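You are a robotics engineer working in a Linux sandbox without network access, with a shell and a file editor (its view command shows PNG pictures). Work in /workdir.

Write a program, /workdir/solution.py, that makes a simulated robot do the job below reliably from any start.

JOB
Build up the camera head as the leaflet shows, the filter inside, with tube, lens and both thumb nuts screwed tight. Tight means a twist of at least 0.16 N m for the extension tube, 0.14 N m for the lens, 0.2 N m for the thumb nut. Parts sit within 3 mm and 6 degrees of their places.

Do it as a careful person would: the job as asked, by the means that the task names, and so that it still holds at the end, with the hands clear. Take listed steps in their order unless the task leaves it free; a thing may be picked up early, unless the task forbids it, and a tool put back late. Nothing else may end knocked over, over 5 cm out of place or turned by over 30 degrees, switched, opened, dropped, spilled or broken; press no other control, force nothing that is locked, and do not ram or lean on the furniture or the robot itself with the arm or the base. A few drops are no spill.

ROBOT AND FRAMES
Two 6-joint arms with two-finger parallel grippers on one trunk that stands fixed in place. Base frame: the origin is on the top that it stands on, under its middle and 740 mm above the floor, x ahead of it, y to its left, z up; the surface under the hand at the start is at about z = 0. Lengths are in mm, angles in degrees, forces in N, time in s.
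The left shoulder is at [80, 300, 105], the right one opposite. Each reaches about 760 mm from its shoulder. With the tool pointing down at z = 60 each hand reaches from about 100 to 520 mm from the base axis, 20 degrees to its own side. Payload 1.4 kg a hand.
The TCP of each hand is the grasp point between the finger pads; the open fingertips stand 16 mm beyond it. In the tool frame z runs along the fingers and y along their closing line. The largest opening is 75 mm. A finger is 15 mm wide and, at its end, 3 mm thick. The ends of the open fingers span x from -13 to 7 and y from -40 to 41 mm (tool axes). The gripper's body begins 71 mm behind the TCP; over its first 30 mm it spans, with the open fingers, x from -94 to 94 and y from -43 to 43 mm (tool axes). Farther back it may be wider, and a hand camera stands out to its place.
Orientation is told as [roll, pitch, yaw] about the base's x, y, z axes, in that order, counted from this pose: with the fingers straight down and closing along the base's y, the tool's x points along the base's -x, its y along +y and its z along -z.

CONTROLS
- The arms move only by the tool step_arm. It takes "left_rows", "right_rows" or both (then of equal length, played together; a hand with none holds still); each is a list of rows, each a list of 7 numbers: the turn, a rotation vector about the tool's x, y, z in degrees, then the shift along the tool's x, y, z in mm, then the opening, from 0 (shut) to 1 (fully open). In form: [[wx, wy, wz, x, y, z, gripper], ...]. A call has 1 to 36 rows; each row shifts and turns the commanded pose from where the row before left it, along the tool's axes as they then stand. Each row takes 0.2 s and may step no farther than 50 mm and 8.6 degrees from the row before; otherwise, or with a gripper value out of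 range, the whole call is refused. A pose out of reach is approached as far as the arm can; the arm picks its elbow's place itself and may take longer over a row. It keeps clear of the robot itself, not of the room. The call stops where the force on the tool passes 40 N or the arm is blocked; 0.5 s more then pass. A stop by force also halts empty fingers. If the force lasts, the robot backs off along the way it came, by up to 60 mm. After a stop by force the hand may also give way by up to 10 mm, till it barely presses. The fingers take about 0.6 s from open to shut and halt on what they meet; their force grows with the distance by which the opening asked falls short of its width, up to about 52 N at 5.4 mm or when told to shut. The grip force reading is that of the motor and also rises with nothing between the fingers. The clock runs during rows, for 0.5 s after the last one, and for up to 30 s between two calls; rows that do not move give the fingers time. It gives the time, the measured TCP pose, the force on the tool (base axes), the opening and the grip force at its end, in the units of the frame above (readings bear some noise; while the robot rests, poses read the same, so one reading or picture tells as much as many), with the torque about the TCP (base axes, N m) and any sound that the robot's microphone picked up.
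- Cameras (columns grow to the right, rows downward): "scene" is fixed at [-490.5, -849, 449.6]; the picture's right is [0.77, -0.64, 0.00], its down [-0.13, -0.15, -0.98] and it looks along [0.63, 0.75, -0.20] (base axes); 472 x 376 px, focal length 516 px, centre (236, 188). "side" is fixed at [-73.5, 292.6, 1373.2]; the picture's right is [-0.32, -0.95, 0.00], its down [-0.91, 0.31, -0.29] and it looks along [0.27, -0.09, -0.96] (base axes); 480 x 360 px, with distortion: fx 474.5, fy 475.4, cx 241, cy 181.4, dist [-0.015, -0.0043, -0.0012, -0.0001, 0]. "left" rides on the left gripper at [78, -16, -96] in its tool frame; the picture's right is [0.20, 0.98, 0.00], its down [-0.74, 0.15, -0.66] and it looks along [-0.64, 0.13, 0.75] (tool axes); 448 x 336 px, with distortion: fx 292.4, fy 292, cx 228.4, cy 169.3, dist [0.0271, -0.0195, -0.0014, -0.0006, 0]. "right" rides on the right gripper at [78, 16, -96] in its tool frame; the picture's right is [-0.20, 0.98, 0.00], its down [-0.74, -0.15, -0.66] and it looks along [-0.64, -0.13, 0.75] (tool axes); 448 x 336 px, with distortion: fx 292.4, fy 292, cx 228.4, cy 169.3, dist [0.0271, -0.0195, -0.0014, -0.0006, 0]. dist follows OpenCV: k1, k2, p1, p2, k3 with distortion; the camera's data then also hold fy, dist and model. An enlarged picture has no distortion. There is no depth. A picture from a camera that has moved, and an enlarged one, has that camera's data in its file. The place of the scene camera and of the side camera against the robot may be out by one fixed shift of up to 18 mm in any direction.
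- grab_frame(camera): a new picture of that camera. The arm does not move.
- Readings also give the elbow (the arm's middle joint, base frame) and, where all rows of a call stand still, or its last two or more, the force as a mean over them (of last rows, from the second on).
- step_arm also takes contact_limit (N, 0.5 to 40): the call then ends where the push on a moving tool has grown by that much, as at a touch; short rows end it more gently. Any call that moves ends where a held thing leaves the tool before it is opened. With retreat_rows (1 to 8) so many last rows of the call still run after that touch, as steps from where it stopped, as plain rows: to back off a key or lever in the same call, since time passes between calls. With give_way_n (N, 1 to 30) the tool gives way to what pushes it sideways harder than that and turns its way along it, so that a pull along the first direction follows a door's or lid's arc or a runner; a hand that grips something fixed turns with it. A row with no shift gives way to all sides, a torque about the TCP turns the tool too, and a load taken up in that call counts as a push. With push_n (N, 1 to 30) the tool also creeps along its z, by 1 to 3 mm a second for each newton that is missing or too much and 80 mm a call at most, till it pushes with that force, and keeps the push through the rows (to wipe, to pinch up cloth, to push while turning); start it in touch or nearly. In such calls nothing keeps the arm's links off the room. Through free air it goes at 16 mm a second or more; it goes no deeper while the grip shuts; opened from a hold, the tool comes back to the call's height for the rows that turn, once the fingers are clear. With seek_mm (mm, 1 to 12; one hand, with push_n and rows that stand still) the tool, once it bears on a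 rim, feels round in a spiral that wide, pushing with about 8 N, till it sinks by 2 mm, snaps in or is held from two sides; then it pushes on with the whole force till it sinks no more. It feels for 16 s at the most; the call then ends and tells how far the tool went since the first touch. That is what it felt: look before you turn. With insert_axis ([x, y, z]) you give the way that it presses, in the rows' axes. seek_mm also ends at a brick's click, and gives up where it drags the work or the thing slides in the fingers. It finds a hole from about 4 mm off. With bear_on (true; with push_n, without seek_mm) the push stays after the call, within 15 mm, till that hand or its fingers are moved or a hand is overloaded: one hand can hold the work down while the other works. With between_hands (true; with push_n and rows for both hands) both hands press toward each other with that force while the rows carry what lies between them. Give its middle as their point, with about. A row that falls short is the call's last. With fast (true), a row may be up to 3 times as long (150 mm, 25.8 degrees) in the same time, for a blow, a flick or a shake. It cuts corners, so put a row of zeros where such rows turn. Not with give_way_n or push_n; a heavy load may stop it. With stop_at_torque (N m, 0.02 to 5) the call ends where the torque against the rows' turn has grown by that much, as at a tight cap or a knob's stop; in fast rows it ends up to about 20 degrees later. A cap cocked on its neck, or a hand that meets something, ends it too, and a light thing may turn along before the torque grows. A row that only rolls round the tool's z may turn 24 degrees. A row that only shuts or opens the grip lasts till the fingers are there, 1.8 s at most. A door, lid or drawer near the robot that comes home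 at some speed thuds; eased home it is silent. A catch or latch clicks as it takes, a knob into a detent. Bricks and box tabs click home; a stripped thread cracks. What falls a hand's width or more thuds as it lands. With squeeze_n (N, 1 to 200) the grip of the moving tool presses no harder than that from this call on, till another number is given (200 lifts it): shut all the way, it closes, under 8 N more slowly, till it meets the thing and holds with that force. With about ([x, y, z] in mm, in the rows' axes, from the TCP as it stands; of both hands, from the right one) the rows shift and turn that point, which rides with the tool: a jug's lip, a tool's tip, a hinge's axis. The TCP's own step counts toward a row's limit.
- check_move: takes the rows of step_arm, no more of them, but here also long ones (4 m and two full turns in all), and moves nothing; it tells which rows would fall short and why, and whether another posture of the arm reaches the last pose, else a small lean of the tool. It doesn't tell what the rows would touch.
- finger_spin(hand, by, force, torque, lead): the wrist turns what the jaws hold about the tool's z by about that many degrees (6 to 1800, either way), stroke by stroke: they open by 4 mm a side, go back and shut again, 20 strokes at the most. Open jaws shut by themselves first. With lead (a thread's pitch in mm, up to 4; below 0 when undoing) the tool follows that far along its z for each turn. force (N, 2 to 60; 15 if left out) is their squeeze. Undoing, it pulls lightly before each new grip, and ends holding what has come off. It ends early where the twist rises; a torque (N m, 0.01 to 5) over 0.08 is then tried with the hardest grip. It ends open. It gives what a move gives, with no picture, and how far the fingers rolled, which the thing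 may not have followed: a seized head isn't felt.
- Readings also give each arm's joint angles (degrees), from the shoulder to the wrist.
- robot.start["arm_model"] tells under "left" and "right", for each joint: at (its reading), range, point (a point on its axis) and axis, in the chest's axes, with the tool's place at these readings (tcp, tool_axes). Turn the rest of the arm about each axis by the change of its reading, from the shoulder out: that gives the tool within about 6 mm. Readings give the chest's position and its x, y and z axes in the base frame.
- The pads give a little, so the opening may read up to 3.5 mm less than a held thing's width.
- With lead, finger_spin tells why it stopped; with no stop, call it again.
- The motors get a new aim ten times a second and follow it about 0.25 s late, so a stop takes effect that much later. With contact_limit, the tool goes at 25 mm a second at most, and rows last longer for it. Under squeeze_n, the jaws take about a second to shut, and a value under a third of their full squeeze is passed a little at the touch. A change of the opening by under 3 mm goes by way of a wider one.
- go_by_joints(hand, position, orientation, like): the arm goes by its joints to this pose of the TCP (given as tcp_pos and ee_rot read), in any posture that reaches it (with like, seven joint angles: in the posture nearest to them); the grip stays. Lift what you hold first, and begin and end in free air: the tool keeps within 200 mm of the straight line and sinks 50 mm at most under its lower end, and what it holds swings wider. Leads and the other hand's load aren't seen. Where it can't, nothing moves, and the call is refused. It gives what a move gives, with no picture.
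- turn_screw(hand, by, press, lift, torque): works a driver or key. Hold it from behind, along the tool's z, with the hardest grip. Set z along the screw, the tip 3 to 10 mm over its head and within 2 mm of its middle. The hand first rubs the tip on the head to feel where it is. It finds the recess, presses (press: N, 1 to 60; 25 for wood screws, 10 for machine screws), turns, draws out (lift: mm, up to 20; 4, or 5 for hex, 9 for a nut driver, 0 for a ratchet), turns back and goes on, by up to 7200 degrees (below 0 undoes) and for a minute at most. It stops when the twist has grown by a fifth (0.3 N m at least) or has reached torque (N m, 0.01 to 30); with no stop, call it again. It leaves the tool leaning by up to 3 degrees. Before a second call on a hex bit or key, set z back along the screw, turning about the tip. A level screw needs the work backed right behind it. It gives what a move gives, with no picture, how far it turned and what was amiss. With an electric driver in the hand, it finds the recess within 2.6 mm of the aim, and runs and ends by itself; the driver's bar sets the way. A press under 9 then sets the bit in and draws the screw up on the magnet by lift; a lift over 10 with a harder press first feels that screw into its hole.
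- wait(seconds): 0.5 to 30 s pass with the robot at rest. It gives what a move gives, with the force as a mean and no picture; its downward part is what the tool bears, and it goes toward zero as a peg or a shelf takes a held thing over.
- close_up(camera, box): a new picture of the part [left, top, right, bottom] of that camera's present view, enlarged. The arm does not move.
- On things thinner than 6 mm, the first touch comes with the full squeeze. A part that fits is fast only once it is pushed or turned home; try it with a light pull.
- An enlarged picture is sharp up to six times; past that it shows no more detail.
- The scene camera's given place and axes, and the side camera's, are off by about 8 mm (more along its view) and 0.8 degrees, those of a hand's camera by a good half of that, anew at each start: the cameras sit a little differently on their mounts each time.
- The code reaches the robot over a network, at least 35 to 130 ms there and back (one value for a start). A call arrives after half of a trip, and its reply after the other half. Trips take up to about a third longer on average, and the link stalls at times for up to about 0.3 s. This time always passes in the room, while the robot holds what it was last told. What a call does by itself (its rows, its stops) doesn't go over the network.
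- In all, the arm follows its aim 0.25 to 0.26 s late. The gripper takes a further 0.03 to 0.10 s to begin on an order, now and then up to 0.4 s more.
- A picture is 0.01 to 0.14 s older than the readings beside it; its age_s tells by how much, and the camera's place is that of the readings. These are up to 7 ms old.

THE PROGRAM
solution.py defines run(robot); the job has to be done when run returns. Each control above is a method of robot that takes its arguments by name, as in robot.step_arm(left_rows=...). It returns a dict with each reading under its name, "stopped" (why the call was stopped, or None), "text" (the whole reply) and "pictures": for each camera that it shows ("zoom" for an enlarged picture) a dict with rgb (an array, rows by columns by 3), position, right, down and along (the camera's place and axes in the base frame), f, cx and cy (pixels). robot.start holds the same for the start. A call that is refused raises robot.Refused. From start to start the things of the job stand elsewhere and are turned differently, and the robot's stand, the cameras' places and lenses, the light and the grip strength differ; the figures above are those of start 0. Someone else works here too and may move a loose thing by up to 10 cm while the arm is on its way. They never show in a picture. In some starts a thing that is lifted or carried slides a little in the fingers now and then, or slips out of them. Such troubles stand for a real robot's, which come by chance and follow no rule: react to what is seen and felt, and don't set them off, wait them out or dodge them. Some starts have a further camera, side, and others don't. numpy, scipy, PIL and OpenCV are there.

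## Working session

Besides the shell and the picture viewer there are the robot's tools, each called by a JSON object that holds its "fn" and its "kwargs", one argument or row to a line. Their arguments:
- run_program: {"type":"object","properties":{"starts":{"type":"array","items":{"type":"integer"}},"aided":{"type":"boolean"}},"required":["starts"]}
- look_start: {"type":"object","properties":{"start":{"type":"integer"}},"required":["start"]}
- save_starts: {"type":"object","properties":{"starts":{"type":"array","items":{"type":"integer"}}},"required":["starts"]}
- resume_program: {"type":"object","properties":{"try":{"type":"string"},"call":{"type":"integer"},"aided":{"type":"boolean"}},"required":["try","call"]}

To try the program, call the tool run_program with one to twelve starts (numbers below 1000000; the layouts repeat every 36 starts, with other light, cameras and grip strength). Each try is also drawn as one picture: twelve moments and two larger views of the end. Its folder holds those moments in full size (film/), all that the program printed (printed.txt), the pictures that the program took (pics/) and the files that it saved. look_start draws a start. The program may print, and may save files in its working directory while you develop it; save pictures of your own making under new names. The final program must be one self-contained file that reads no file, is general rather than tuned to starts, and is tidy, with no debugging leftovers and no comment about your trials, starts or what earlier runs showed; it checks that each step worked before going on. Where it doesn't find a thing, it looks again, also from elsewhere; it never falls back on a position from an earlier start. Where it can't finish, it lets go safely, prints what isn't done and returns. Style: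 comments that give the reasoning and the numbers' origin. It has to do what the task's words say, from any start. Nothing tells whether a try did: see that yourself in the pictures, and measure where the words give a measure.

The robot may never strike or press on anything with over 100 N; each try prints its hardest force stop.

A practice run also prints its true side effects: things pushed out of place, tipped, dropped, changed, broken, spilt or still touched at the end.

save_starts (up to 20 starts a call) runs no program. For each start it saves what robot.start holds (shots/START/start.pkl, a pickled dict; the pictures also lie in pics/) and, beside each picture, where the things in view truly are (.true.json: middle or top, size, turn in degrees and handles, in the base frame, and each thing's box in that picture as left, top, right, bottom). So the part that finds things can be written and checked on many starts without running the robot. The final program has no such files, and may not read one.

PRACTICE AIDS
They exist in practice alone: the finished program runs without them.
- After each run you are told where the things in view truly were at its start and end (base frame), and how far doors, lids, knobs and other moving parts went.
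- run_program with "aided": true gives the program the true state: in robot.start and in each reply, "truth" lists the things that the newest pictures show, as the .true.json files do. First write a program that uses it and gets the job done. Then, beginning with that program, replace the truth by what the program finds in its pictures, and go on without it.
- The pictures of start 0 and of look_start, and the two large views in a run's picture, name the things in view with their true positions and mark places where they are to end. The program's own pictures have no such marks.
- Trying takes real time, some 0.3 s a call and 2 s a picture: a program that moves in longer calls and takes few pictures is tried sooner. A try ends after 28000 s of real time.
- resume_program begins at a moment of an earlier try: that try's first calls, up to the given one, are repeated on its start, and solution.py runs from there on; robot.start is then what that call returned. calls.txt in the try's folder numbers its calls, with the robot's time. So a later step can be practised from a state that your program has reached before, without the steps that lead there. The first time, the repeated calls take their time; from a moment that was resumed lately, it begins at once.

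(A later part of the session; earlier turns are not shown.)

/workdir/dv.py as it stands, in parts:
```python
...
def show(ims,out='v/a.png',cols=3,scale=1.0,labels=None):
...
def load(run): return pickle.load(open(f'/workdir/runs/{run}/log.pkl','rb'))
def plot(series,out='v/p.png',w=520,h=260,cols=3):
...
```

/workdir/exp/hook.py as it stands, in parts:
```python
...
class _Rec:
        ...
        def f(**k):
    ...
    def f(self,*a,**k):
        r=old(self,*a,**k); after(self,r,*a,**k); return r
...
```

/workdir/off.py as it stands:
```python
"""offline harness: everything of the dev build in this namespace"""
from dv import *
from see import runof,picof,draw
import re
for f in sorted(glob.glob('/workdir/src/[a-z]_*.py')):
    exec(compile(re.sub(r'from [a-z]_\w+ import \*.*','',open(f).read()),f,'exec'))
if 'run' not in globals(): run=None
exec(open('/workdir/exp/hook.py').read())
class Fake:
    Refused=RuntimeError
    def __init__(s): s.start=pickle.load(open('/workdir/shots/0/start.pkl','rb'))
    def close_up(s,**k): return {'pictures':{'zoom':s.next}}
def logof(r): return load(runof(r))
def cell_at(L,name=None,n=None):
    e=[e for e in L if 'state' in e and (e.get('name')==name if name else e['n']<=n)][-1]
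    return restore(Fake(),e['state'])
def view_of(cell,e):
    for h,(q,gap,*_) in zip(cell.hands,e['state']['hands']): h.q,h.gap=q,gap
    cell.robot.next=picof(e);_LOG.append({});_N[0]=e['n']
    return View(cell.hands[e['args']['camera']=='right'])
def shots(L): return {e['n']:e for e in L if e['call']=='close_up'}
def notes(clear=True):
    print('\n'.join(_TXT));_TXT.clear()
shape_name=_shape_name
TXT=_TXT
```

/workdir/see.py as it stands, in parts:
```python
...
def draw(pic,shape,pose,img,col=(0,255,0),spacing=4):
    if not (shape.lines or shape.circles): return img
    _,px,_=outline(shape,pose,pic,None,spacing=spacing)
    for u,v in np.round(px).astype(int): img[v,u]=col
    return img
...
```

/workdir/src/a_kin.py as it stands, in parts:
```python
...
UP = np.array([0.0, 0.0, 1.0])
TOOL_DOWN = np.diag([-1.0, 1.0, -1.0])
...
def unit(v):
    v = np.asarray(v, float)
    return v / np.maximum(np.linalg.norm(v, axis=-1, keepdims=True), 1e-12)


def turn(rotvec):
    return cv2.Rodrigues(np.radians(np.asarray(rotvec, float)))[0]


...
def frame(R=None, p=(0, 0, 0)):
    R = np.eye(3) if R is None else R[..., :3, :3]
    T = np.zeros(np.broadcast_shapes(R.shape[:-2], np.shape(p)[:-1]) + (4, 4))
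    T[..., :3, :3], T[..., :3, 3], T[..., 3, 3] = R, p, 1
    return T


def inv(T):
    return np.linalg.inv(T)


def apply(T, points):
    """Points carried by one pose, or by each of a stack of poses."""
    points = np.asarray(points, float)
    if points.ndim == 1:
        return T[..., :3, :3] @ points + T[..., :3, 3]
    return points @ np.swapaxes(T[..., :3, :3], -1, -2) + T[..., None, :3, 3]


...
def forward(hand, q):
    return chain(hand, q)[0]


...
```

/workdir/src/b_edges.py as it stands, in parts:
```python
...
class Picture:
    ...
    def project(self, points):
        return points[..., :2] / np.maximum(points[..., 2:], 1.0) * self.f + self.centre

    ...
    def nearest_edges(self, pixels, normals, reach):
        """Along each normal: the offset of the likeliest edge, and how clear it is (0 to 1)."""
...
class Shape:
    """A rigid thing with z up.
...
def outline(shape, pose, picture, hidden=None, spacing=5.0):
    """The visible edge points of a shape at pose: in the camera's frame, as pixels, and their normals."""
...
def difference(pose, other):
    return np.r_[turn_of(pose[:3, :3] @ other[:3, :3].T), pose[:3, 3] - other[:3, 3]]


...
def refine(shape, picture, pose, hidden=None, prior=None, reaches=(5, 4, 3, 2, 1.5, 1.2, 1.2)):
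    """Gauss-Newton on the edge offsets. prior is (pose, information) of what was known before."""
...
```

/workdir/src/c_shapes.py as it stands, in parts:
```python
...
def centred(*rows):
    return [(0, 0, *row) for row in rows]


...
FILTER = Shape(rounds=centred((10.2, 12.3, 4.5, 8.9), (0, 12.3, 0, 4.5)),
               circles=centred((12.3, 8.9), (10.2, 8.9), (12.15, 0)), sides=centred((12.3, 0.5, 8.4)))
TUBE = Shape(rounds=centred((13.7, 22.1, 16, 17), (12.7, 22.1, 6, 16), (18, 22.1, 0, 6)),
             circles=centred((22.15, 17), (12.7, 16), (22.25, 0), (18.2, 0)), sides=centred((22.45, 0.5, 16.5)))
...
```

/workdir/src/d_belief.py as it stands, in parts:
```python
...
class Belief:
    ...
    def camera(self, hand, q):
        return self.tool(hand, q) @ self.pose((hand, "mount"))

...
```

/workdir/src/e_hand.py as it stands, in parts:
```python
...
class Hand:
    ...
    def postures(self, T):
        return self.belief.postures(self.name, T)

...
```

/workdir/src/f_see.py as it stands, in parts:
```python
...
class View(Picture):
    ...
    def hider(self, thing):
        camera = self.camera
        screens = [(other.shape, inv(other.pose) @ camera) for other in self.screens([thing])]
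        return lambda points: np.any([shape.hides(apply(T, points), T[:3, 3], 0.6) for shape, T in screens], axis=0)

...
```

```bash
cd /workdir && ./nt 017_start2 "PLAN" 75 130; echo; ./nt 017_start9 "PLAN" 200 130 | grep -v -E "settle|TUBE|BASE|FILTER"; python3 - <<'E'
from dv import *
L=load('017_start9')
print([e['reply']['text'][:600] for e in L if e.get('n')==240 and 'reply' in e])
E
```

```text
87 PLAN filter right True lean 5.00 [19. 16. 113. 53. 85. 102.] [46. 26. 86. 70. 94. -102.]
89 r FILTER 0.96 114 at [351.8 -127.3 -1.1] tilt 0.01 moved [-0.3 0.3 -0.9]
91 r FILTER 0.89 146 at [352. -128.4 -2.] tilt 0.46 moved [0.2 -1.1 -0.9]
91 settle [1.43 -1.56 -0.5] 0.21
92 settle [-0.05 -0.96 0.66] 0.25
94 r FILTER 0.86 142 at [351.8 -129.1 -3.1] tilt 1.35 moved [-0.2 -0.7 -1.1]
94 settle [1.82 -1.16 -2.04] 0.21
95 settle [1.73 -0.52 -0.39] 0.21
96 settle [1.41 -0.26 -0.3] 0.22
97 settle [0.77 -0.05 -0.23] 0.34
102 r BASE 0.85 243 at [372.8 -41.9 -1.3] tilt 0.08 moved [0.8 0. -1.3] c 3
103 r FILTER 0.86 262 at [370.8 -43.6 85.7] tilt 0.18 moved [0.1 0.1 1.8]
103 held moved [0.44 -0.26 0.04 0.2 -0.07 -1.8]
104 settle [0.2 0.08 -0.19] 0.11
105 r BASE 0.84 215 at [372.5 -41.6 -0.7] tilt 0.27 moved [0.5 0.5 -0.7] c 2
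106 r FILTER 0.87 259 at [371.4 -42.7 64.7] tilt 0.30 moved [0.1 -0.1 0.2]
106 held moved [-0.09 0.12 -0.01 0.1 0.04 -0.16]
106 OFFER [-0.44 0.53 3.05] askew [0.29 -0.08 0.05]
106 CHECKPOINT offered filter
107 LOWER [0.44 -0.46 6.98] [-0.6, 0.8, 2.3]
108 LOWER [0.26 -0.66 6.87] [-2.6, -2.8, 2.2]
109 LOWER [0.26 -0.66 6.77] [-1.5, -1.2, 4.6]
110 LOWER [0.42 -0.41 6.76] [-3.0, -2.5, 3.0]
111 settle [0.83 0.9 1.34] 0.57
112 settle [-0.3 -0.41 0.45] 0.21
113 settle [0.38 0.65 0.69] 0.39
114 settle [-0.67 -0.56 -0.3] 0.32
115 settle [0.29 0.44 -0.02] 0.30
116 settle [0.1 0.12 -0.14] 0.24
117 r BASE 0.84 214 at [372.3 -42. -0.2] tilt 0.24 moved [0.4 0.2 -0.2] c 1
118 r FILTER 0.88 258 at [371.5 -42.5 64.3] tilt 0.22 moved [-0. 0. -0.]
118 held moved [-0.02 -0.05 -0. -0.02 -0. 0.01]
118 OFFER [-0.22 0.39 2.57] askew [0.19 -0.1 -0.22]
118 CHECKPOINT offered filter
119 LOWER [0.16 0.35 6.63] [-4.1, -6.2, 0.5]
120 LOWER [0.5 0.12 6.75] [-1.7, -0.8, 2.8]
121 LOWER [0.5 0.13 6.75] [-1.7, -1.7, 3.8]
122 LOWER [0.55 0.08 6.65] [-2.9, -2.7, 3.8]
123 settle [0.28 0.21 0.32] 0.20
124 r BASE 0.83 214 at [371.9 -42.3 0.] tilt 0.17 moved [0.1 0. 0.] c 1
125 r FILTER 0.87 258 at [371.5 -42.5 63.8] tilt 0.22 moved [0. 0. 0.]
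125 held moved [-0.01 0.01 -0. 0.01 -0.01 -0.02]
125 OFFER [-0.12 0.27 2.1] askew [0.14 -0.17 0.01]
125 CHECKPOINT offered filter
126 LOWER [0.65 -1.04 6.61] [-2.5, -2.0, 2.4]
127 LOWER [0.71 -1.09 6.52] [-2.6, -1.9, 2.4]
128 LOWER [0.82 -0.9 6.51] [-1.1, -1.6, 4.0]
129 LOWER [0.92 -1. 6.51] [-3.9, -3.0, 2.5]
130 settle [-0.09 -0.63 0.92] 0.11
131 settle [-0.31 -0.42 0.7] 0.11
132 settle [-0.04 -0.61 0.81] 0.14
133 settle [0.29 1.08 0.54] 0.55
134 settle [-0.11 -0.09 0.8] 0.26
135 r BASE 0.84 211 at [372. -41.7 -0.3] tilt 0.21 moved [0.2 0.7 -0.3] c 2
136 r FILTER 0.87 258 at [371.7 -42.7 63.3] tilt 0.33 moved [-0. 0. -0.]
136 held moved [-0.03 -0.08 -0. -0.03 -0. 0.03]
136 OFFER [-0.3 0.08 1.59] askew [0.31 -0.1 -0.04]
136 CHECKPOINT offered filter
137 LOWER [0.39 -0.71 6.7] [-1.7, -0.7, 2.8]
138 LOWER [0.43 -0.75 6.5] [-2.7, -3.1, 2.6]
139 LOWER [0.26 -1. 6.51] [-1.0, -1.3, 3.5]
140 LOWER [0.21 -0.96 6.51] [-1.8, -0.2, 4.5]
140 Traceback (most recent call last):
 File "solution.py", line 1575, in run
 try: _run(_Rec(robot))
 ~~~~^^^^^^^^^^^^^
 File "solution.py", line 1504, in run
 take(part,plan);put(part,plan)
 ~~~^^^^^^^^^^^
 File "solution.py", line 1407, in put
 raise Trouble(f"the {part.kind.name} does not go in")
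<run_path>.Trouble: the filter does not go in

140 end real 152.00 cpu 19.22

87 PLAN filter left True lean 15.00 [58. -20. 144. 47. 103. 56.] [49. 41. 59. 64. 92. 9.]
99 held moved [0.22 -0.68 -0.06 -0.81 0.09 0.47]
110 held moved [0.09 -0.17 -0.02 0.27 -0.08 -0.28]
110 OFFER [0.16 1.09 0.01] askew [0.18 0.04 0.01]
120 held moved [0.04 0.05 -0.01 0.03 -0.02 -0.07]
120 OFFER [1.33 1.25 -0.26] askew [0.31 0.33 0.09]
130 held moved [-0.15 0.05 0.04 -0.24 0.06 0.24]
130 OFFER [0.43 0.26 0.91] askew [-0.24 -0. 0.21]
130 CHECKPOINT offered filter
131 LOWER [-0.21 0.01 4.93] [-3.4, 3.8, 0.2]
132 LOWER [-0.26 -0.04 4.83] [0.5, -0.7, 4.7]
133 LOWER [-0.24 -0.1 4.83] [1.4, -1.5, 5.8]
134 LOWER [-0.25 -0.05 4.63] [-3.1, 3.9, 2.9]
137 PUT [0.67 1.7 0.75] 1.31
138 CHECKPOINT set filter
139 CHECKPOINT done filter
139 plans [('left', (2.81)), ('right', (2.85))]
139 PLAN extension tube right True lean 15.00 [62. 19. 104. 54. 102. 59.] [37. 28. 78. 66. 78. -45.]
153 held moved [-0.14 -2.66 0.04 0.4 -0.18 0.49]
161 held moved [-0. 0.01 0. -0.07 -0.02 0.1]
161 OFFER [-0.41 0.78 2.66] askew [-0.16 -0.54 0.25]
165 held moved [-0. 0. 0. 0.01 -0.01 -0.02]
165 OFFER [-0.24 0.29 2.56] askew [-0.14 -0.51 0.28]
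165 CHECKPOINT offered extension tube
166 LOWER [-0.17 -0.35 3.91] [-2.4, -1.1, 0.1]
167 LOWER [0.39 -0.35 2.15] [-2.0, -1.5, 0.9]
168 LOWER [0.35 -0.28 2.15] [-1.6, 0.3, 2.2]
171 PUT [0.28 -0.4 2.1] 0.21
172 CHECKPOINT set extension tube
172 STROKES right 25 392.00 324.00
179 STROKE 0 twist 0.12 gap 43.50 1.80 miss [0.37 0.08 0.56 1.07]
181 STROKE 1 twist 0.09 gap 44.00 4.50 miss [0.05 -1.96 -2.09 0.68]
183 HEIGHT [1.26 -0.16 2.49]
185 STROKE 2 twist 0.07 gap 44.50 2.80 miss [0.57 -0.76 -0.58 1.26]
187 STROKE 3 twist 0.08 gap 44.75 6.40 miss [0.4 -0.91 -1.09 0.81]
189 HEIGHT [0.76 -0.56 2.19]
191 STROKE 4 twist 0.09 gap 44.50 3.80 miss [0.28 -1.14 -1.82 0.78]
193 STROKE 5 twist 0.11 gap 43.50 6.30 miss [0.68 -1.35 -1.94 1.16]
195 HEIGHT [0.92 -0.61 1.97]
197 STROKE 6 twist 0.11 gap 43.75 1.80 miss [0.48 -1.23 -1.94 0.49]
199 STROKE 7 twist 0.04 gap 43.50 5.60 miss [0.65 -1.77 -2.56 0.48]
201 HEIGHT [0.92 -0.57 1.6]
203 STROKE 8 twist 0.15 gap 43.50 2.50 miss [0.48 -0.57 -1.25 1.61]
205 STROKE 9 twist 0.07 gap 43.75 5.10 miss [0.52 -1.32 -2.15 1.25]
207 HEIGHT [0.79 -0.75 1.43]
209 STROKE 10 twist 0.08 gap 43.50 2.40 miss [0.53 -2. -3.4 0.99]
211 STROKE 11 twist 0.10 gap 43.50 2.40 miss [0.33 -2.3 -3.66 0.87]
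213 HEIGHT [0.93 -0.82 0.99]
215 STROKE 12 twist 0.12 gap 43.75 4.40 miss [0.29 -2.38 -3.9 1.27]
217 STROKE 13 twist 0.10 gap 43.50 5.30 miss [0.56 -2.07 -3.61 0.69]
219 HEIGHT [0.79 -0.66 0.75]
221 STROKE 14 twist 0.11 gap 43.75 4.70 miss [0.64 -2.28 -3.85 0.73]
223 STROKE 15 twist 0.12 gap 43.50 5.40 miss [0.75 -2.03 -3.85 0.9]
225 HEIGHT [0.81 -0.56 0.4]
227 STROKE 16 twist 0.09 gap 43.50 3.10 miss [0.57 -2.53 -4.36 1.13]
229 STROKE 17 twist 0.22 gap 44.50 6.00 miss [1.04 -1.73 -2.94 1.08]
231 HEIGHT [0.47 -0.33 0.44]
233 STROKE 18 twist 0.17 gap 44.00 3.40 miss [0.85 -3.72 -6.21 0.49]
235 STROKE 19 twist 0.11 gap 43.75 2.50 miss [0.69 -4.38 -6.9 0.13]
237 HEIGHT [0.59 -0.51 0.32]
239 STROKE 20 twist 1.09 gap 47.50 11.30 miss [4.87 -4.09 -12.2 1.79]
240 SOUND right hand out of reach, approached as far as the arm can: row 1 (row 1: the arm can't take that pose from this posture;
241 Traceback (most recent call last):
 File "solution.py", line 1575, in run
 try: _run(_Rec(robot))
 ~~~~^^^^^^^^^^^^^
 File "solution.py", line 1510, in run
 if seat.twist: screw(cell,part,seat)
 ~~~~~^^^^^^^^^^^^^^^^
 File "solution.py", line 1454, in screw
 hand.set_jaws(hand.opening)
 ~~~~~~~~~~~~~^^^^^^^^^^^^^^
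 File "solution.py", line 803, in set_jaws
 self.send([self.aim] * 2)
 ~~~~~~~~~^^^^^^^^^^^^^^^^
 File "solution.py", line 714, in send
 raise Trouble(f"the {self.name} arm fell short of a pose")
<run_path>.Trouble: the right arm fell short of a pose

241 end real 306.27 cpu 28.17
['clock: 467.8\nleft_tcp_pos: [249.2, 243.0, 354.0]\nleft_ee_rot: [-43.8, 7.5, 90.4]\nleft_force: [1.1, -0.4, 0.7]\nleft_mean force: [0.39, 0.02, 0.36]\nleft_torque: [0.02, -0.02, 0.05]\nleft_finger_gap: 31.1\nleft_grip_force: 0.0\nleft_joint angles: [-1.3, -35.2, 0.0, 86.6, 84.6, 84.0, 94.6]\nleft_elbow: [-72.0, 297.0, 321.0]\nright_tcp_pos: [368.2, -73.7, 77.1]\nright_ee_rot: [3.0, -20.5, 62.8]\nright_force: [0.5, -0.4, 0.2]\nright_mean force: [0.81, 0.4, 0.33]\nright_torque: [0.02, -0.02, 0.06]\nright_finger_gap: 51.4\nright_grip_force: 0.1\nright_joint angles: [33.9, 17.9, 0.0, 94.4, 51.0, 77.6, -27.6]\nright']
```

```bash
cd /workdir; python3 - <<'E'
from dv import *
L=load('017_start9')
for n in (239,240):
  print([e['reply']['text'][600:] for e in L if e.get('n')==n and 'reply' in e])
E
cat aq.py; python3 aq.py 017_start9 right 176:240 | awk 'NR<8 || NR>34'
```

```text
['s z of: [140.0, -100.0]\nchest position: [0.0, 0.0, 105.0]\nchest axes: [[1.0, 0.0, 0.0], [0.0, 1.0, 0.0], [0.0, 0.0, 1.0]]']
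["_elbow: [144.0, -243.8, 355.9]\nright hand out of reach, approached as far as the arm can: row 1 (row 1: the arm can't take that pose from this posture; short by 0.0 mm and 7.0 degrees)\nright joints allow a turn about the tool's z of: [150.0, -90.0]\nchest position: [0.0, 0.0, 105.0]\nchest axes: [[1.0, 0.0, 0.0], [0.0, 1.0, 0.0], [0.0, 0.0, 1.0]]"]
from off import *
L=logof(sys.argv[1]);h=sys.argv[2];lo,hi=map(int,sys.argv[3].split(':'))
def rd(r): return postures(h,frame(Rotation.from_euler("xyz", r[h+"_ee_rot"], degrees=True).as_matrix() @ TOOL_DOWN,r[h+'_tcp_pos']))
aim=None;q0=0
for e in L:
    if e['call']=='go_by_joints' and e['args']['hand']==h: aim=frame(Rotation.from_euler("xyz",e['args']['orientation'], degrees=True).as_matrix() @ TOOL_DOWN,e['args']['position'])
    if aim is None and 'state' in e and sys.argv[-1]=='r': aim=e['state']['hands'][h=='right'][2]
    if e['call']=='step_arm' and h+'_rows' in e['args'] and aim is not None:
        for r in e['args'][h+'_rows']: aim=aim@frame(turn(r[:3]),r[3:6])
        r=e['reply'];q=rd(r)
        if lo<=e['n']<=hi: print(e['n'],len(e['args'][h+'_rows']),'dq',(q-q0).round(1),'aim-q',postures(h,aim)-q,'F',np.array(r[h+'_force']).round(),r['text'].split('\n')[0][:100] if '-t' in sys.argv else '')
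        q0=q
176 8 dq [  0.5   0.3   9.8 -10.    0.3   0.3] aim-q [ 0.37  0.63  0.83 -0.99  0.46  0.34] F [-0. -1.  2.] 
178 8 dq [ -1.1   9.3 -14.2  20.1  -4.9 -37.8] aim-q [-0.12  0.45 -0.08  0.1  -0.45 -0.41] F [-5. -2. -1.] 
179 12 dq [  3.6 -14.2  21.9 -31.9  17.3  73. ] aim-q [ 0.37 -1.18  0.99 -1.14  0.74  0.59] F [5. 2. 0.] 
180 13 dq [ -3.7  13.9 -21.5  31.7 -17.1 -73. ] aim-q [-0.04  0.75 -0.54  0.38 -0.54 -0.33] F [-5. -2. -2.] 
181 12 dq [  3.7 -14.2  21.9 -31.4  17.4  73.2] aim-q [ 0.4  -0.86  0.58 -1.49  0.48  0.4 ] F [4. 1. 1.] 
182 2 dq [-0.   0.  -0.   0.  -0.1  0.1] aim-q [ 0.44 -0.89  0.6  -1.52  0.62  0.26] F [ 3.  2. -0.] 
184 13 dq [ -3.6  14.4 -22.3  31.6 -17.2 -73.4] aim-q [-0.03  0.57 -0.13  0.22 -0.54 -0.27] F [-3. -1. -1.] 
217 12 dq [  3.6 -14.4  22.3 -31.   16.6  73.3] aim-q [ 0.82 -1.26  1.24 -2.52  1.3   1.1 ] F [3. 2. 1.] 
218 2 dq [ 0.1 -0.   0.  -0.6  0.4 -0. ] aim-q [ 0.72 -1.25  1.22 -1.93  0.91  1.1 ] F [3. 2. 2.] 
220 13 dq [ -3.8  14.5 -22.3  31.7 -17.1 -73.2] aim-q [ 0.39  0.07  0.66 -0.47 -0.39  0.39] F [-5. -2. -2.] 
221 12 dq [  3.7 -14.8  22.9 -31.6  16.6  73.2] aim-q [ 0.84 -0.93  0.74 -2.04  1.35  1.17] F [3. 1. 2.] 
222 13 dq [ -3.6  14.6 -22.6  31.4 -16.6 -73.1] aim-q [ 0.38  0.27  0.44 -0.21 -0.47  0.26] F [-7. -4. -2.] 
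223 12 dq [  3.6 -14.2  22.  -30.7  16.4  72.9] aim-q [ 0.93 -1.31  1.36 -2.7   1.55  1.31] F [3. 1. 1.] 
224 2 dq [ 0.1 -0.   0.  -0.6  0.7  0.4] aim-q [ 0.86 -1.3   1.36 -2.11  0.88  0.87] F [3. 2. 1.] 
226 13 dq [ -3.7  14.3 -22.   31.2 -17.  -73.2] aim-q [ 0.46  0.25  0.53 -0.22 -0.47  0.13] F [-6. -2. -1.] 
227 12 dq [  3.7 -14.6  22.5 -31.   16.6  72.9] aim-q [ 0.88 -0.99  0.95 -2.42  1.35  1.14] F [4. 2. 2.] 
228 13 dq [ -3.7  14.7 -22.5  31.1 -16.4 -73.3] aim-q [ 0.43  0.14  0.54 -0.35 -0.59  0.47] F [-5. -1. -2.] 
229 12 dq [  3.7 -14.6  22.4 -31.4  16.3  72.9] aim-q [ 0.82 -1.09  1.02 -2.14  1.5   1.52] F [2. 1. 1.] 
230 2 dq [-0.1 -0.1  0.1 -1.1  0.6  0.5] aim-q [ 0.88 -1.    0.9  -1.01  0.93  1.04] F [4. 1. 1.] 
232 13 dq [ -3.7  14.7 -22.6  32.7 -17.  -73.2] aim-q [ 0.49  0.14  0.57 -0.5  -0.49  0.32] F [-6. -2. -2.] 
233 12 dq [  3.7 -14.7  22.7 -30.9  16.6  72.7] aim-q [ 0.94 -0.92  0.8  -2.78  1.32  1.53] F [3. 1. 1.] 
234 13 dq [ -3.6  14.8 -22.9  31.  -16.7 -73. ] aim-q [ 0.47  0.05  0.77 -0.53 -0.4   0.54] F [-2. -0. -1.] 
235 12 dq [  3.7 -14.8  22.9 -30.8  16.9  73.1] aim-q [ 0.87 -0.92  0.78 -2.98  1.07  1.4 ] F [3. 1. 2.] 
236 2 dq [ 0.  -0.   0.  -2.   0.3  0.5] aim-q [ 0.85 -0.88  0.75 -1.01  0.75  0.92] F [3. 1. 1.] 
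238 13 dq [ -3.7  14.7 -22.7  32.5 -17.1 -73.6] aim-q [ 0.46  0.27  0.59 -0.33 -0.49  0.59] F [-0.  0.  0.] 
239 12 dq [  3.  -14.7  22.3 -29.   15.4  68.3] aim-q [ 1.6  -0.85  1.22 -4.56  2.48  6.21] F [ 6. -2. -1.] 
240 2 dq [-0.1  0.  -0.   0.3 -1.  -2. ] aim-q [ 1.74 -0.87  1.23 -4.83  3.47  8.19] F [ 0. -0.  0.] 
```

```bash
cd /workdir && cat > drift.py <<'E'
from off import *
def series(run,h):
    L=logof(run);aim=None;out=[]
    def rd(r): return postures(h,frame(Rotation.from_euler("xyz", r[h+"_ee_rot"], degrees=True).as_matrix() @ TOOL_DOWN,r[h+'_tcp_pos']))
    for e in L:
        if e['call']=='go_by_joints' and e['args']['hand']==h: aim=frame(Rotation.from_euler("xyz",e['args']['orientation'], degrees=True).as_matrix() @ TOOL_DOWN,e['args']['position'])
        if e['call']=='step_arm' and h+'_rows' in e['args'] and aim is not None:
            for r in e['args'][h+'_rows']: aim=aim@frame(turn(r[:3]),r[3:6])
            r=e['reply'];q=rd(r);T=forward(h,q)
            J=np.array([difference(forward(h,q+0.01*d),T)/0.01 for d in np.eye(6)])  # deg/deg, mm/deg
            F=np.array(r.get(h+'_mean force',r[h+'_force']))
            tau=J[:,:3]@r[h+'_torque']+np.degrees(J[:,3:])@F/1000
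            out.append((e['n'],len(e['args'][h+'_rows']),postures(h,aim)-q,tau,J,r[h+'_finger_gap']))
    return out
if __name__=='__main__':
    S=series(sys.argv[1],sys.argv[2])
    A=np.array([s[2] for s in S]);T=np.array([s[3] for s in S])
    dA,dT=np.diff(A,axis=0)[:-2],np.diff(T,axis=0)[:-2]
    kp=-(dA*dT).sum(0)/(dA*dA).sum(0);print('kp',kp,'res',(dA+dT/kp).std(0)/1.4)
    D=np.array([-(s[2]+s[3]/kp)@s[4] for s in S])
    for s,d in zip(S,D): 
        if '-v' in sys.argv: print(s[0],s[1],s[5],d.round(1))
    plot([('turn',D[:-1,:3].T),('shift',D[:-1,3:].T)],w=800,cols=1);print([s[0] for s in S][::5])
E
python3 drift.py 017_start9 right; grep -n go_by runs/017_start9/calls.txt | head -3; head -5 runs/017_start9/calls.txt
```

```text
kp [ 0.74 -0.51  2.39 -0.81 -0.09  0.31] res [0.45 0.93 0.43 0.97 1.57 0.39]
[7, 26, 49, 59, 140, 148, 155, 162, 169, 178, 184, 190, 196, 202, 208, 214, 220, 226, 232, 238]
2:2 2.8 s go_by_joints
6:6 11.2 s go_by_joints
241:241 468.6 s go_by_joints
1 2.0 s step_arm
2 2.8 s go_by_joints
3 8.1 s step_arm
4 8.2 s close_up
5 10.3 s step_arm
```

View /workdir/v/p.png

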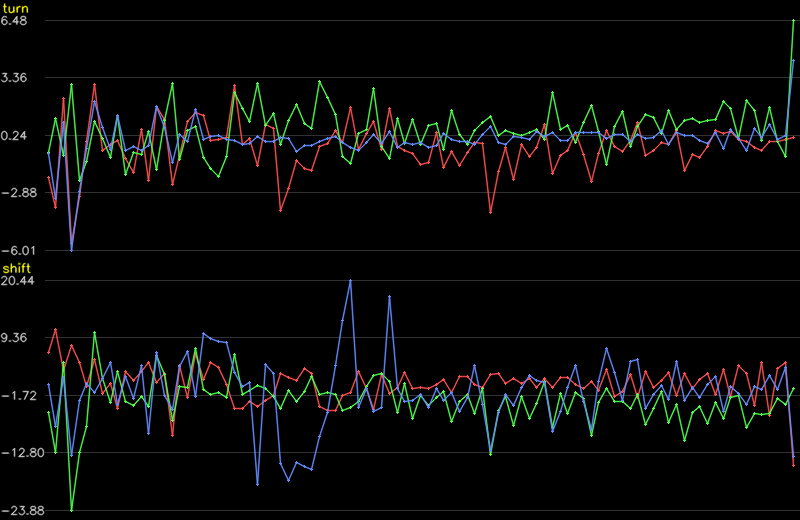

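```bash
cd /workdir && cat > t23.py <<'E'
from drift import *
S=series('017_start9','right')
for s in S:
    if s[0]>176: print(s[0],s[1],s[5],(-s[2]@s[4]).round(1))
L=logof('017_start9')
for e in L:
    if e['n'] in (184,185) and 'args' in e: print(np.array(e['args']['right_rows']))
E
python3 t23.py | awk '$2!=2'
```

```text
178 8 50.8 [-0.3 -0.5 -0.2  0.1 -0.5  2.3]
179 12 43.5 [-0.3  1.3  0.4  0.2 -0.9 -3.4]
180 13 51.4 [-0.2 -0.7 -0.2  0.1 -1.5  2.3]
181 12 44.1 [-0.7  1.6  0.1 -2.1 -3.4 -3.6]
184 13 51.0 [-0.2 -0.7 -0.2  1.  -1.   2.8]
185 12 44.5 [-0.4  1.4  0.6 -0.8 -1.9 -3.1]
186 13 50.6 [-0.2 -0.5 -0.1  0.3 -1.2  2.8]
187 12 44.7 [-0.5  1.5  0.5 -1.  -2.4 -3.5]
190 13 50.8 [-0.3 -0.7 -0.1  1.5 -1.2  3. ]
191 12 44.5 [-0.5  1.8  0.3 -1.3 -3.1 -3.5]
192 13 50.4 [-0.1 -0.7  0.   1.2 -1.6  2.9]
193 12 43.5 [-0.5  1.8  0.7 -1.5 -3.2 -3.1]
196 13 51.4 [-0.3 -0.6 -0.3  1.1 -1.6  2.9]
197 12 43.7 [-0.5  1.8  0.5 -1.4 -3.2 -3.8]
198 13 50.6 [-0.3 -0.6 -0.3  2.6 -1.8  2.9]
199 12 43.5 [-0.6  2.1  0.7 -2.  -3.8 -3.6]
202 13 51.4 [-0.2 -0.5 -0.1  1.6 -1.1  3.2]
203 12 43.5 [-0.1  1.7  0.5 -0.7 -2.5 -2.7]
204 13 50.4 [-0.3 -0.6 -0.1  2.5 -2.   2.9]
205 12 43.7 [-0.4  1.8  0.6 -1.5 -3.4 -3. ]
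208 13 50.6 [ 0.1 -0.6 -0.1  2.4 -2.1  3.2]
209 12 43.5 [-0.6  2.3  0.6 -2.3 -4.6 -3.1]
210 13 51.2 [-0.2 -0.6 -0.   3.1 -2.5  3.4]
211 12 43.5 [-0.9  2.3  0.4 -2.6 -4.9 -3.2]
214 13 50.4 [-0.1 -0.8 -0.2  2.8 -2.2  3.3]
215 12 43.7 [-0.6  2.2  0.3 -2.7 -5.1 -2.8]
216 13 50.6 [-0.1 -0.8  0.1  3.3 -2.2  3.4]
217 12 43.5 [-0.6  2.4  0.6 -2.4 -4.8 -3.3]
220 13 50.4 [-0.1 -0.6 -0.   3.2 -2.5  3.1]
221 12 43.7 [-0.4  2.2  0.7 -2.6 -5.  -3.4]
222 13 50.6 [-0.1 -0.8 -0.1  3.4 -2.6  3.4]
223 12 43.5 [-0.5  2.6  0.8 -2.4 -5.  -3. ]
226 13 51.4 [-0.1 -0.8 -0.3  3.9 -3.   3.6]
227 12 43.5 [-0.5  2.4  0.6 -2.9 -5.5 -2.9]
228 13 50.4 [-0.2 -0.7  0.   3.7 -3.2  2.8]
229 12 44.5 [-0.3  2.1  1.1 -2.  -4.1 -3.1]
232 13 51.0 [-0.2 -0.5 -0.2  3.3 -3.6  3.1]
233 12 43.9 [-0.8  2.6  0.9 -4.2 -7.3 -3.4]
234 13 50.8 [-0.  -0.6  0.   3.8 -2.9  3.4]
235 12 43.7 [-1.2  2.7  0.8 -5.  -8.  -3.6]
238 13 50.6 [ 0.  -0.9  0.1  4.1 -3.   4. ]
239 12 47.5 [ -1.2   2.8   4.9  -5.  -12.7  -1.6]
[[-0.    0.    0.    0.    0.   -0.    0.68]
 [-0.22  0.61 -0.33 -1.93 -2.03  6.02  0.68]
 [-3.87  0.56 -5.36  5.3  -1.45 -1.63  0.68]
 [-2.92 -0.22 -6.12 -0.45 -0.26 -0.15  0.68]
 [-2.91 -0.22 -6.11 -0.48 -0.26 -0.21  0.68]
 [-2.91 -0.22 -6.11 -0.51 -0.26 -0.25  0.68]
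 [-2.9  -0.22 -6.1  -0.54 -0.27 -0.3   0.68]
 [-2.89 -0.21 -6.09 -0.57 -0.28 -0.34  0.68]
 [-2.89 -0.21 -6.09 -0.59 -0.3  -0.37  0.68]
 [-2.88 -0.2  -6.08 -0.6  -0.32 -0.39  0.68]
 [-2.88 -0.2  -6.08 -0.6  -0.34 -0.41  0.68]
 [-2.88 -0.19 -6.08 -0.59 -0.36 -0.41  0.68]
 [-0.   -0.    0.    0.   -0.   -0.    0.68]]
[[ 0.   -0.    0.    0.   -0.    0.    0.  ]
 [ 4.4   1.02  5.06 -5.38  0.41 -4.11  0.  ]
 [ 2.87  0.16  6.13  0.58  0.43  0.6   0.  ]
 [ 2.88  0.17  6.13  0.58  0.41  0.56  0.  ]
 [ 2.88  0.17  6.14  0.56  0.39  0.52  0.  ]
 [ 2.89  0.18  6.14  0.54  0.37  0.47  0.  ]
 [ 2.89  0.18  6.14  0.51  0.35  0.41  0.  ]
 [ 2.9   0.18  6.14  0.48  0.34  0.34  0.  ]
 [ 2.9   0.18  6.15  0.44  0.33  0.27  0.  ]
 [ 2.91  0.17  6.15  0.4   0.32  0.2   0.  ]
 [ 2.91  0.17  6.15  0.35  0.32  0.13  0.  ]
 [-0.    0.   -0.   -0.   -0.    0.    0.  ]]
```

```bash
cd /workdir && python3 see.py 017_start2 94 106 -s1.5 && cp v/a.png v/b.png && python3 see.py 017_start9 130 137 -s1.5 && python3 -c "
import cv2,numpy as np
cv2.imwrite('v/a.png',np.vstack([cv2.imread('v/b.png'),cv2.imread('v/a.png')]))"
```

```text
(no output)
```

View /workdir/v/a.png

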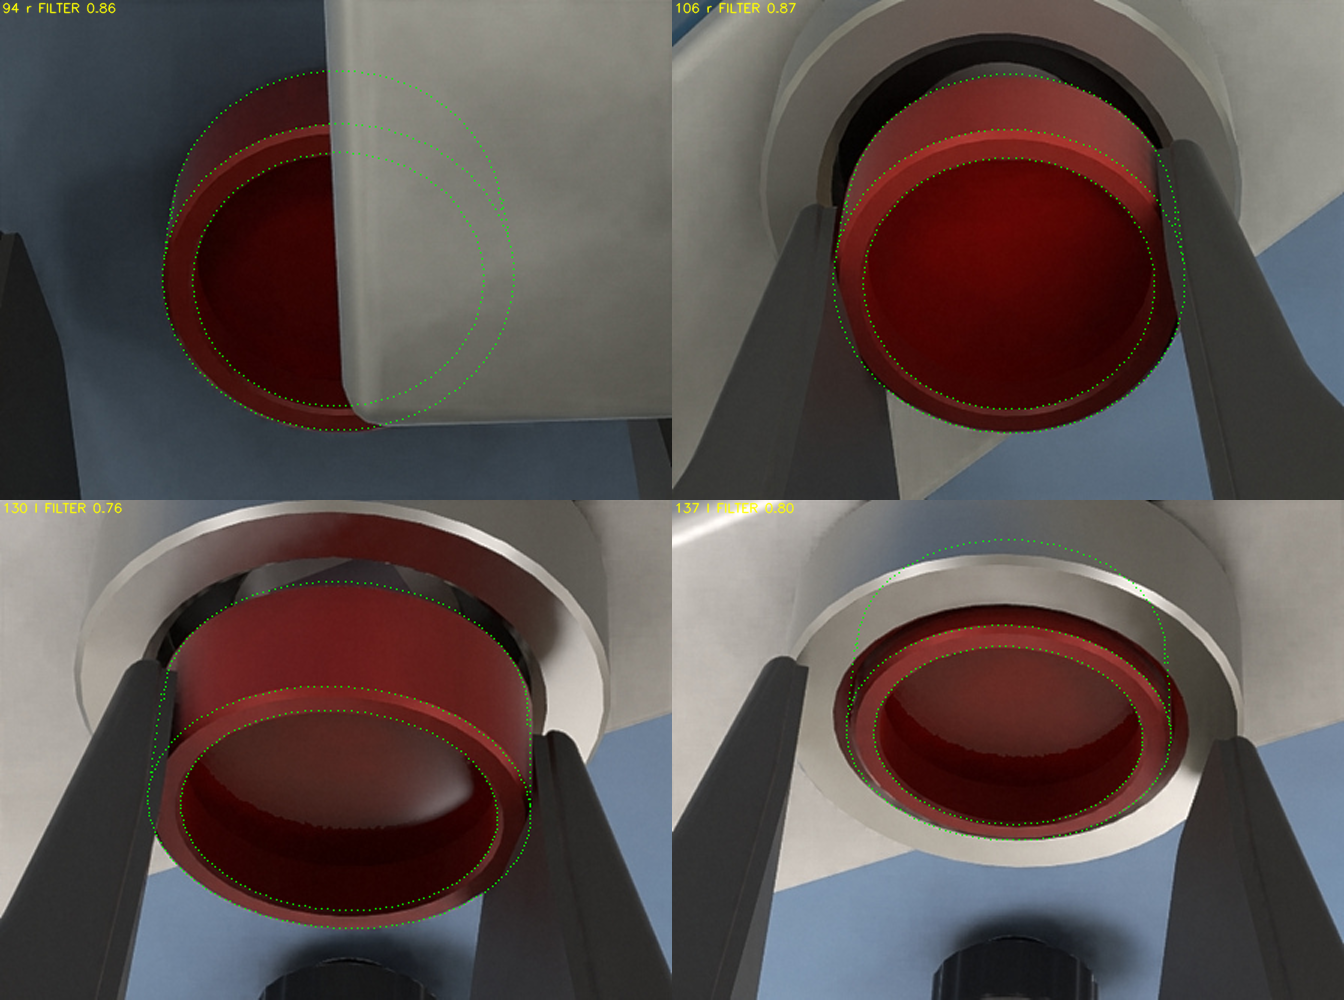

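```bash
cd /workdir && cat > dims.py <<'E'
"""fit shape parameters to close pictures; the first parameter is held fixed"""
from off import *
from scipy.optimize import least_squares
def gather(runs,name,near=175,minscore=0.7,most=14):
    V=[]
    for r in runs:
        L=logof(r);cell=None
        for n,e in shots(L).items():
            F=[f for f in e['fits'] if f[0]==name and f[2]>minscore and f[3]>120 and np.linalg.norm(f[1][:3,3])<near]
            if F:
                cell=cell_at(L,n=n);v=view_of(cell,e)
                P=v.camera@F[-1][1];t=min((t for t in cell.things if shape_name(t.shape)==name),key=lambda t:np.linalg.norm(t.pose[:3,3]-P[:3,3]),default=None)
                V.append([v,F[-1][1],v.hider(t),f'{r}:{n}'])
    return [V[i] for i in np.unique(np.linspace(0,len(V)-1,most).astype(int))]
def per_edge(V,shape):
    """mean signed offsets of each circle, as radius and height corrections"""
    for c in shape.circles:
        rows=[];b=[]
        for v,pose,hid,_ in V:
            s=Shape(rounds=shape.rounds,blocks=shape.blocks,circles=[c])
            P,px,nrm=outline(s,pose,v,hid)
            if len(P)<5: continue
            off,clear=v.nearest_edges(px,nrm,2.5);loc=apply(inv(pose),P)
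            rad=unit((loc-(c[0],c[1],0))*(1,1,0))
            J=np.array([((v.project(apply(pose,loc+0.01*d))-px)*nrm).sum(1)/0.01 for d in (rad,UP)]).T
            rows.append(J*clear[:,None]);b.append(off*clear)
        if rows:
            A,b=np.vstack(rows),np.concatenate(b);x=least_squares(lambda x:np.r_[A@x-b,3*x],[0,0],loss='cauchy',f_scale=0.7).x
            yield c,x,(b!=0).mean(),len(b)
        else: yield c,np.zeros(2),0,0
def tune(V,shape,rounds=6,fixed=0):
    for it in range(rounds):
        S=[]
        for v in V: f=refine(shape,v[0],v[1],v[2]);v[1]=f.pose;S.append(f.score)
        R=list(per_edge(V,shape))
        if it in (0,rounds-1): print('score',np.mean(S).round(3),[(round(c[2],2),round(c[3],2),x.round(2).tolist(),round(s,2),n) for c,x,s,n in R].__repr__().replace('np.float64',''))
        shape.circles=[c if i==fixed else (c[0],c[1],c[2]+x[0],c[3]+x[1]) for i,(c,x,_,_) in enumerate(R)]
E
cat > t24.py <<'E'
from dims import *
runs=['017_start2','017_start9','017_start0','014_start2','014_start9']
V=gather(runs,'FILTER')
tune(V,FILTER,1)
tune(V,Shape(rounds=centred((10.4, 12.1, 4.5, 8.9), (0, 12.1, 0, 4.5)),circles=centred((12.25, 8.95), (10.15, 9.4), (12.25, 0)), sides=centred((12.25, 0.5, 8.4))))
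V=gather(runs,'TUBE')
tune(V,TUBE)
show([draw(v,TUBE,p,v.rgb.copy()) for v,p,_,_ in V[::4]],cols=2,scale=1.5)
E
python3 t24.py
```

```text
score 0.863 [(12.3, 8.9, [0.01, -0.03], (0.99), 1402), (10.2, 8.9, [-0.02, 0.05], (0.99), 1454), (12.15, 0, [0.15, 0.44], (1.0), 544)]
score 0.772 [(12.25, 8.95, [-0.01, 0.04], (0.99), 1398), (10.15, 9.4, [0.01, -0.12], (0.99), 1441), (12.25, 0, [0.18, 0.69], (0.97), 562)]
score 0.901 [(12.25, 8.95, [0.02, -0.0], (0.99), 1407), ((10.15), (9.08), [-0.0, -0.01], (0.99), 1448), ((12.41), (0.78), [-0.01, -0.0], (0.99), 603)]
score 0.859 [(22.15, 17, [0.0, 0.01], (0.98), 2249), (12.7, 16, [-0.01, -0.03], (1.0), 1283), (22.25, 0, [0.04, 0.05], (0.99), 1185), (18.2, 0, [-3.61, 3.88], (0.98), 222)]
score 0.882 [(22.15, 17, [-0.0, 0.0], (0.98), 2250), ((12.69), (15.95), [0.0, -0.0], (1.0), 1269), ((22.32), (0.09), [0.0, 0.0], (0.99), 1199), ((12.87), (5.67), [-0.01, 0.01], (0.94), 306)]
```

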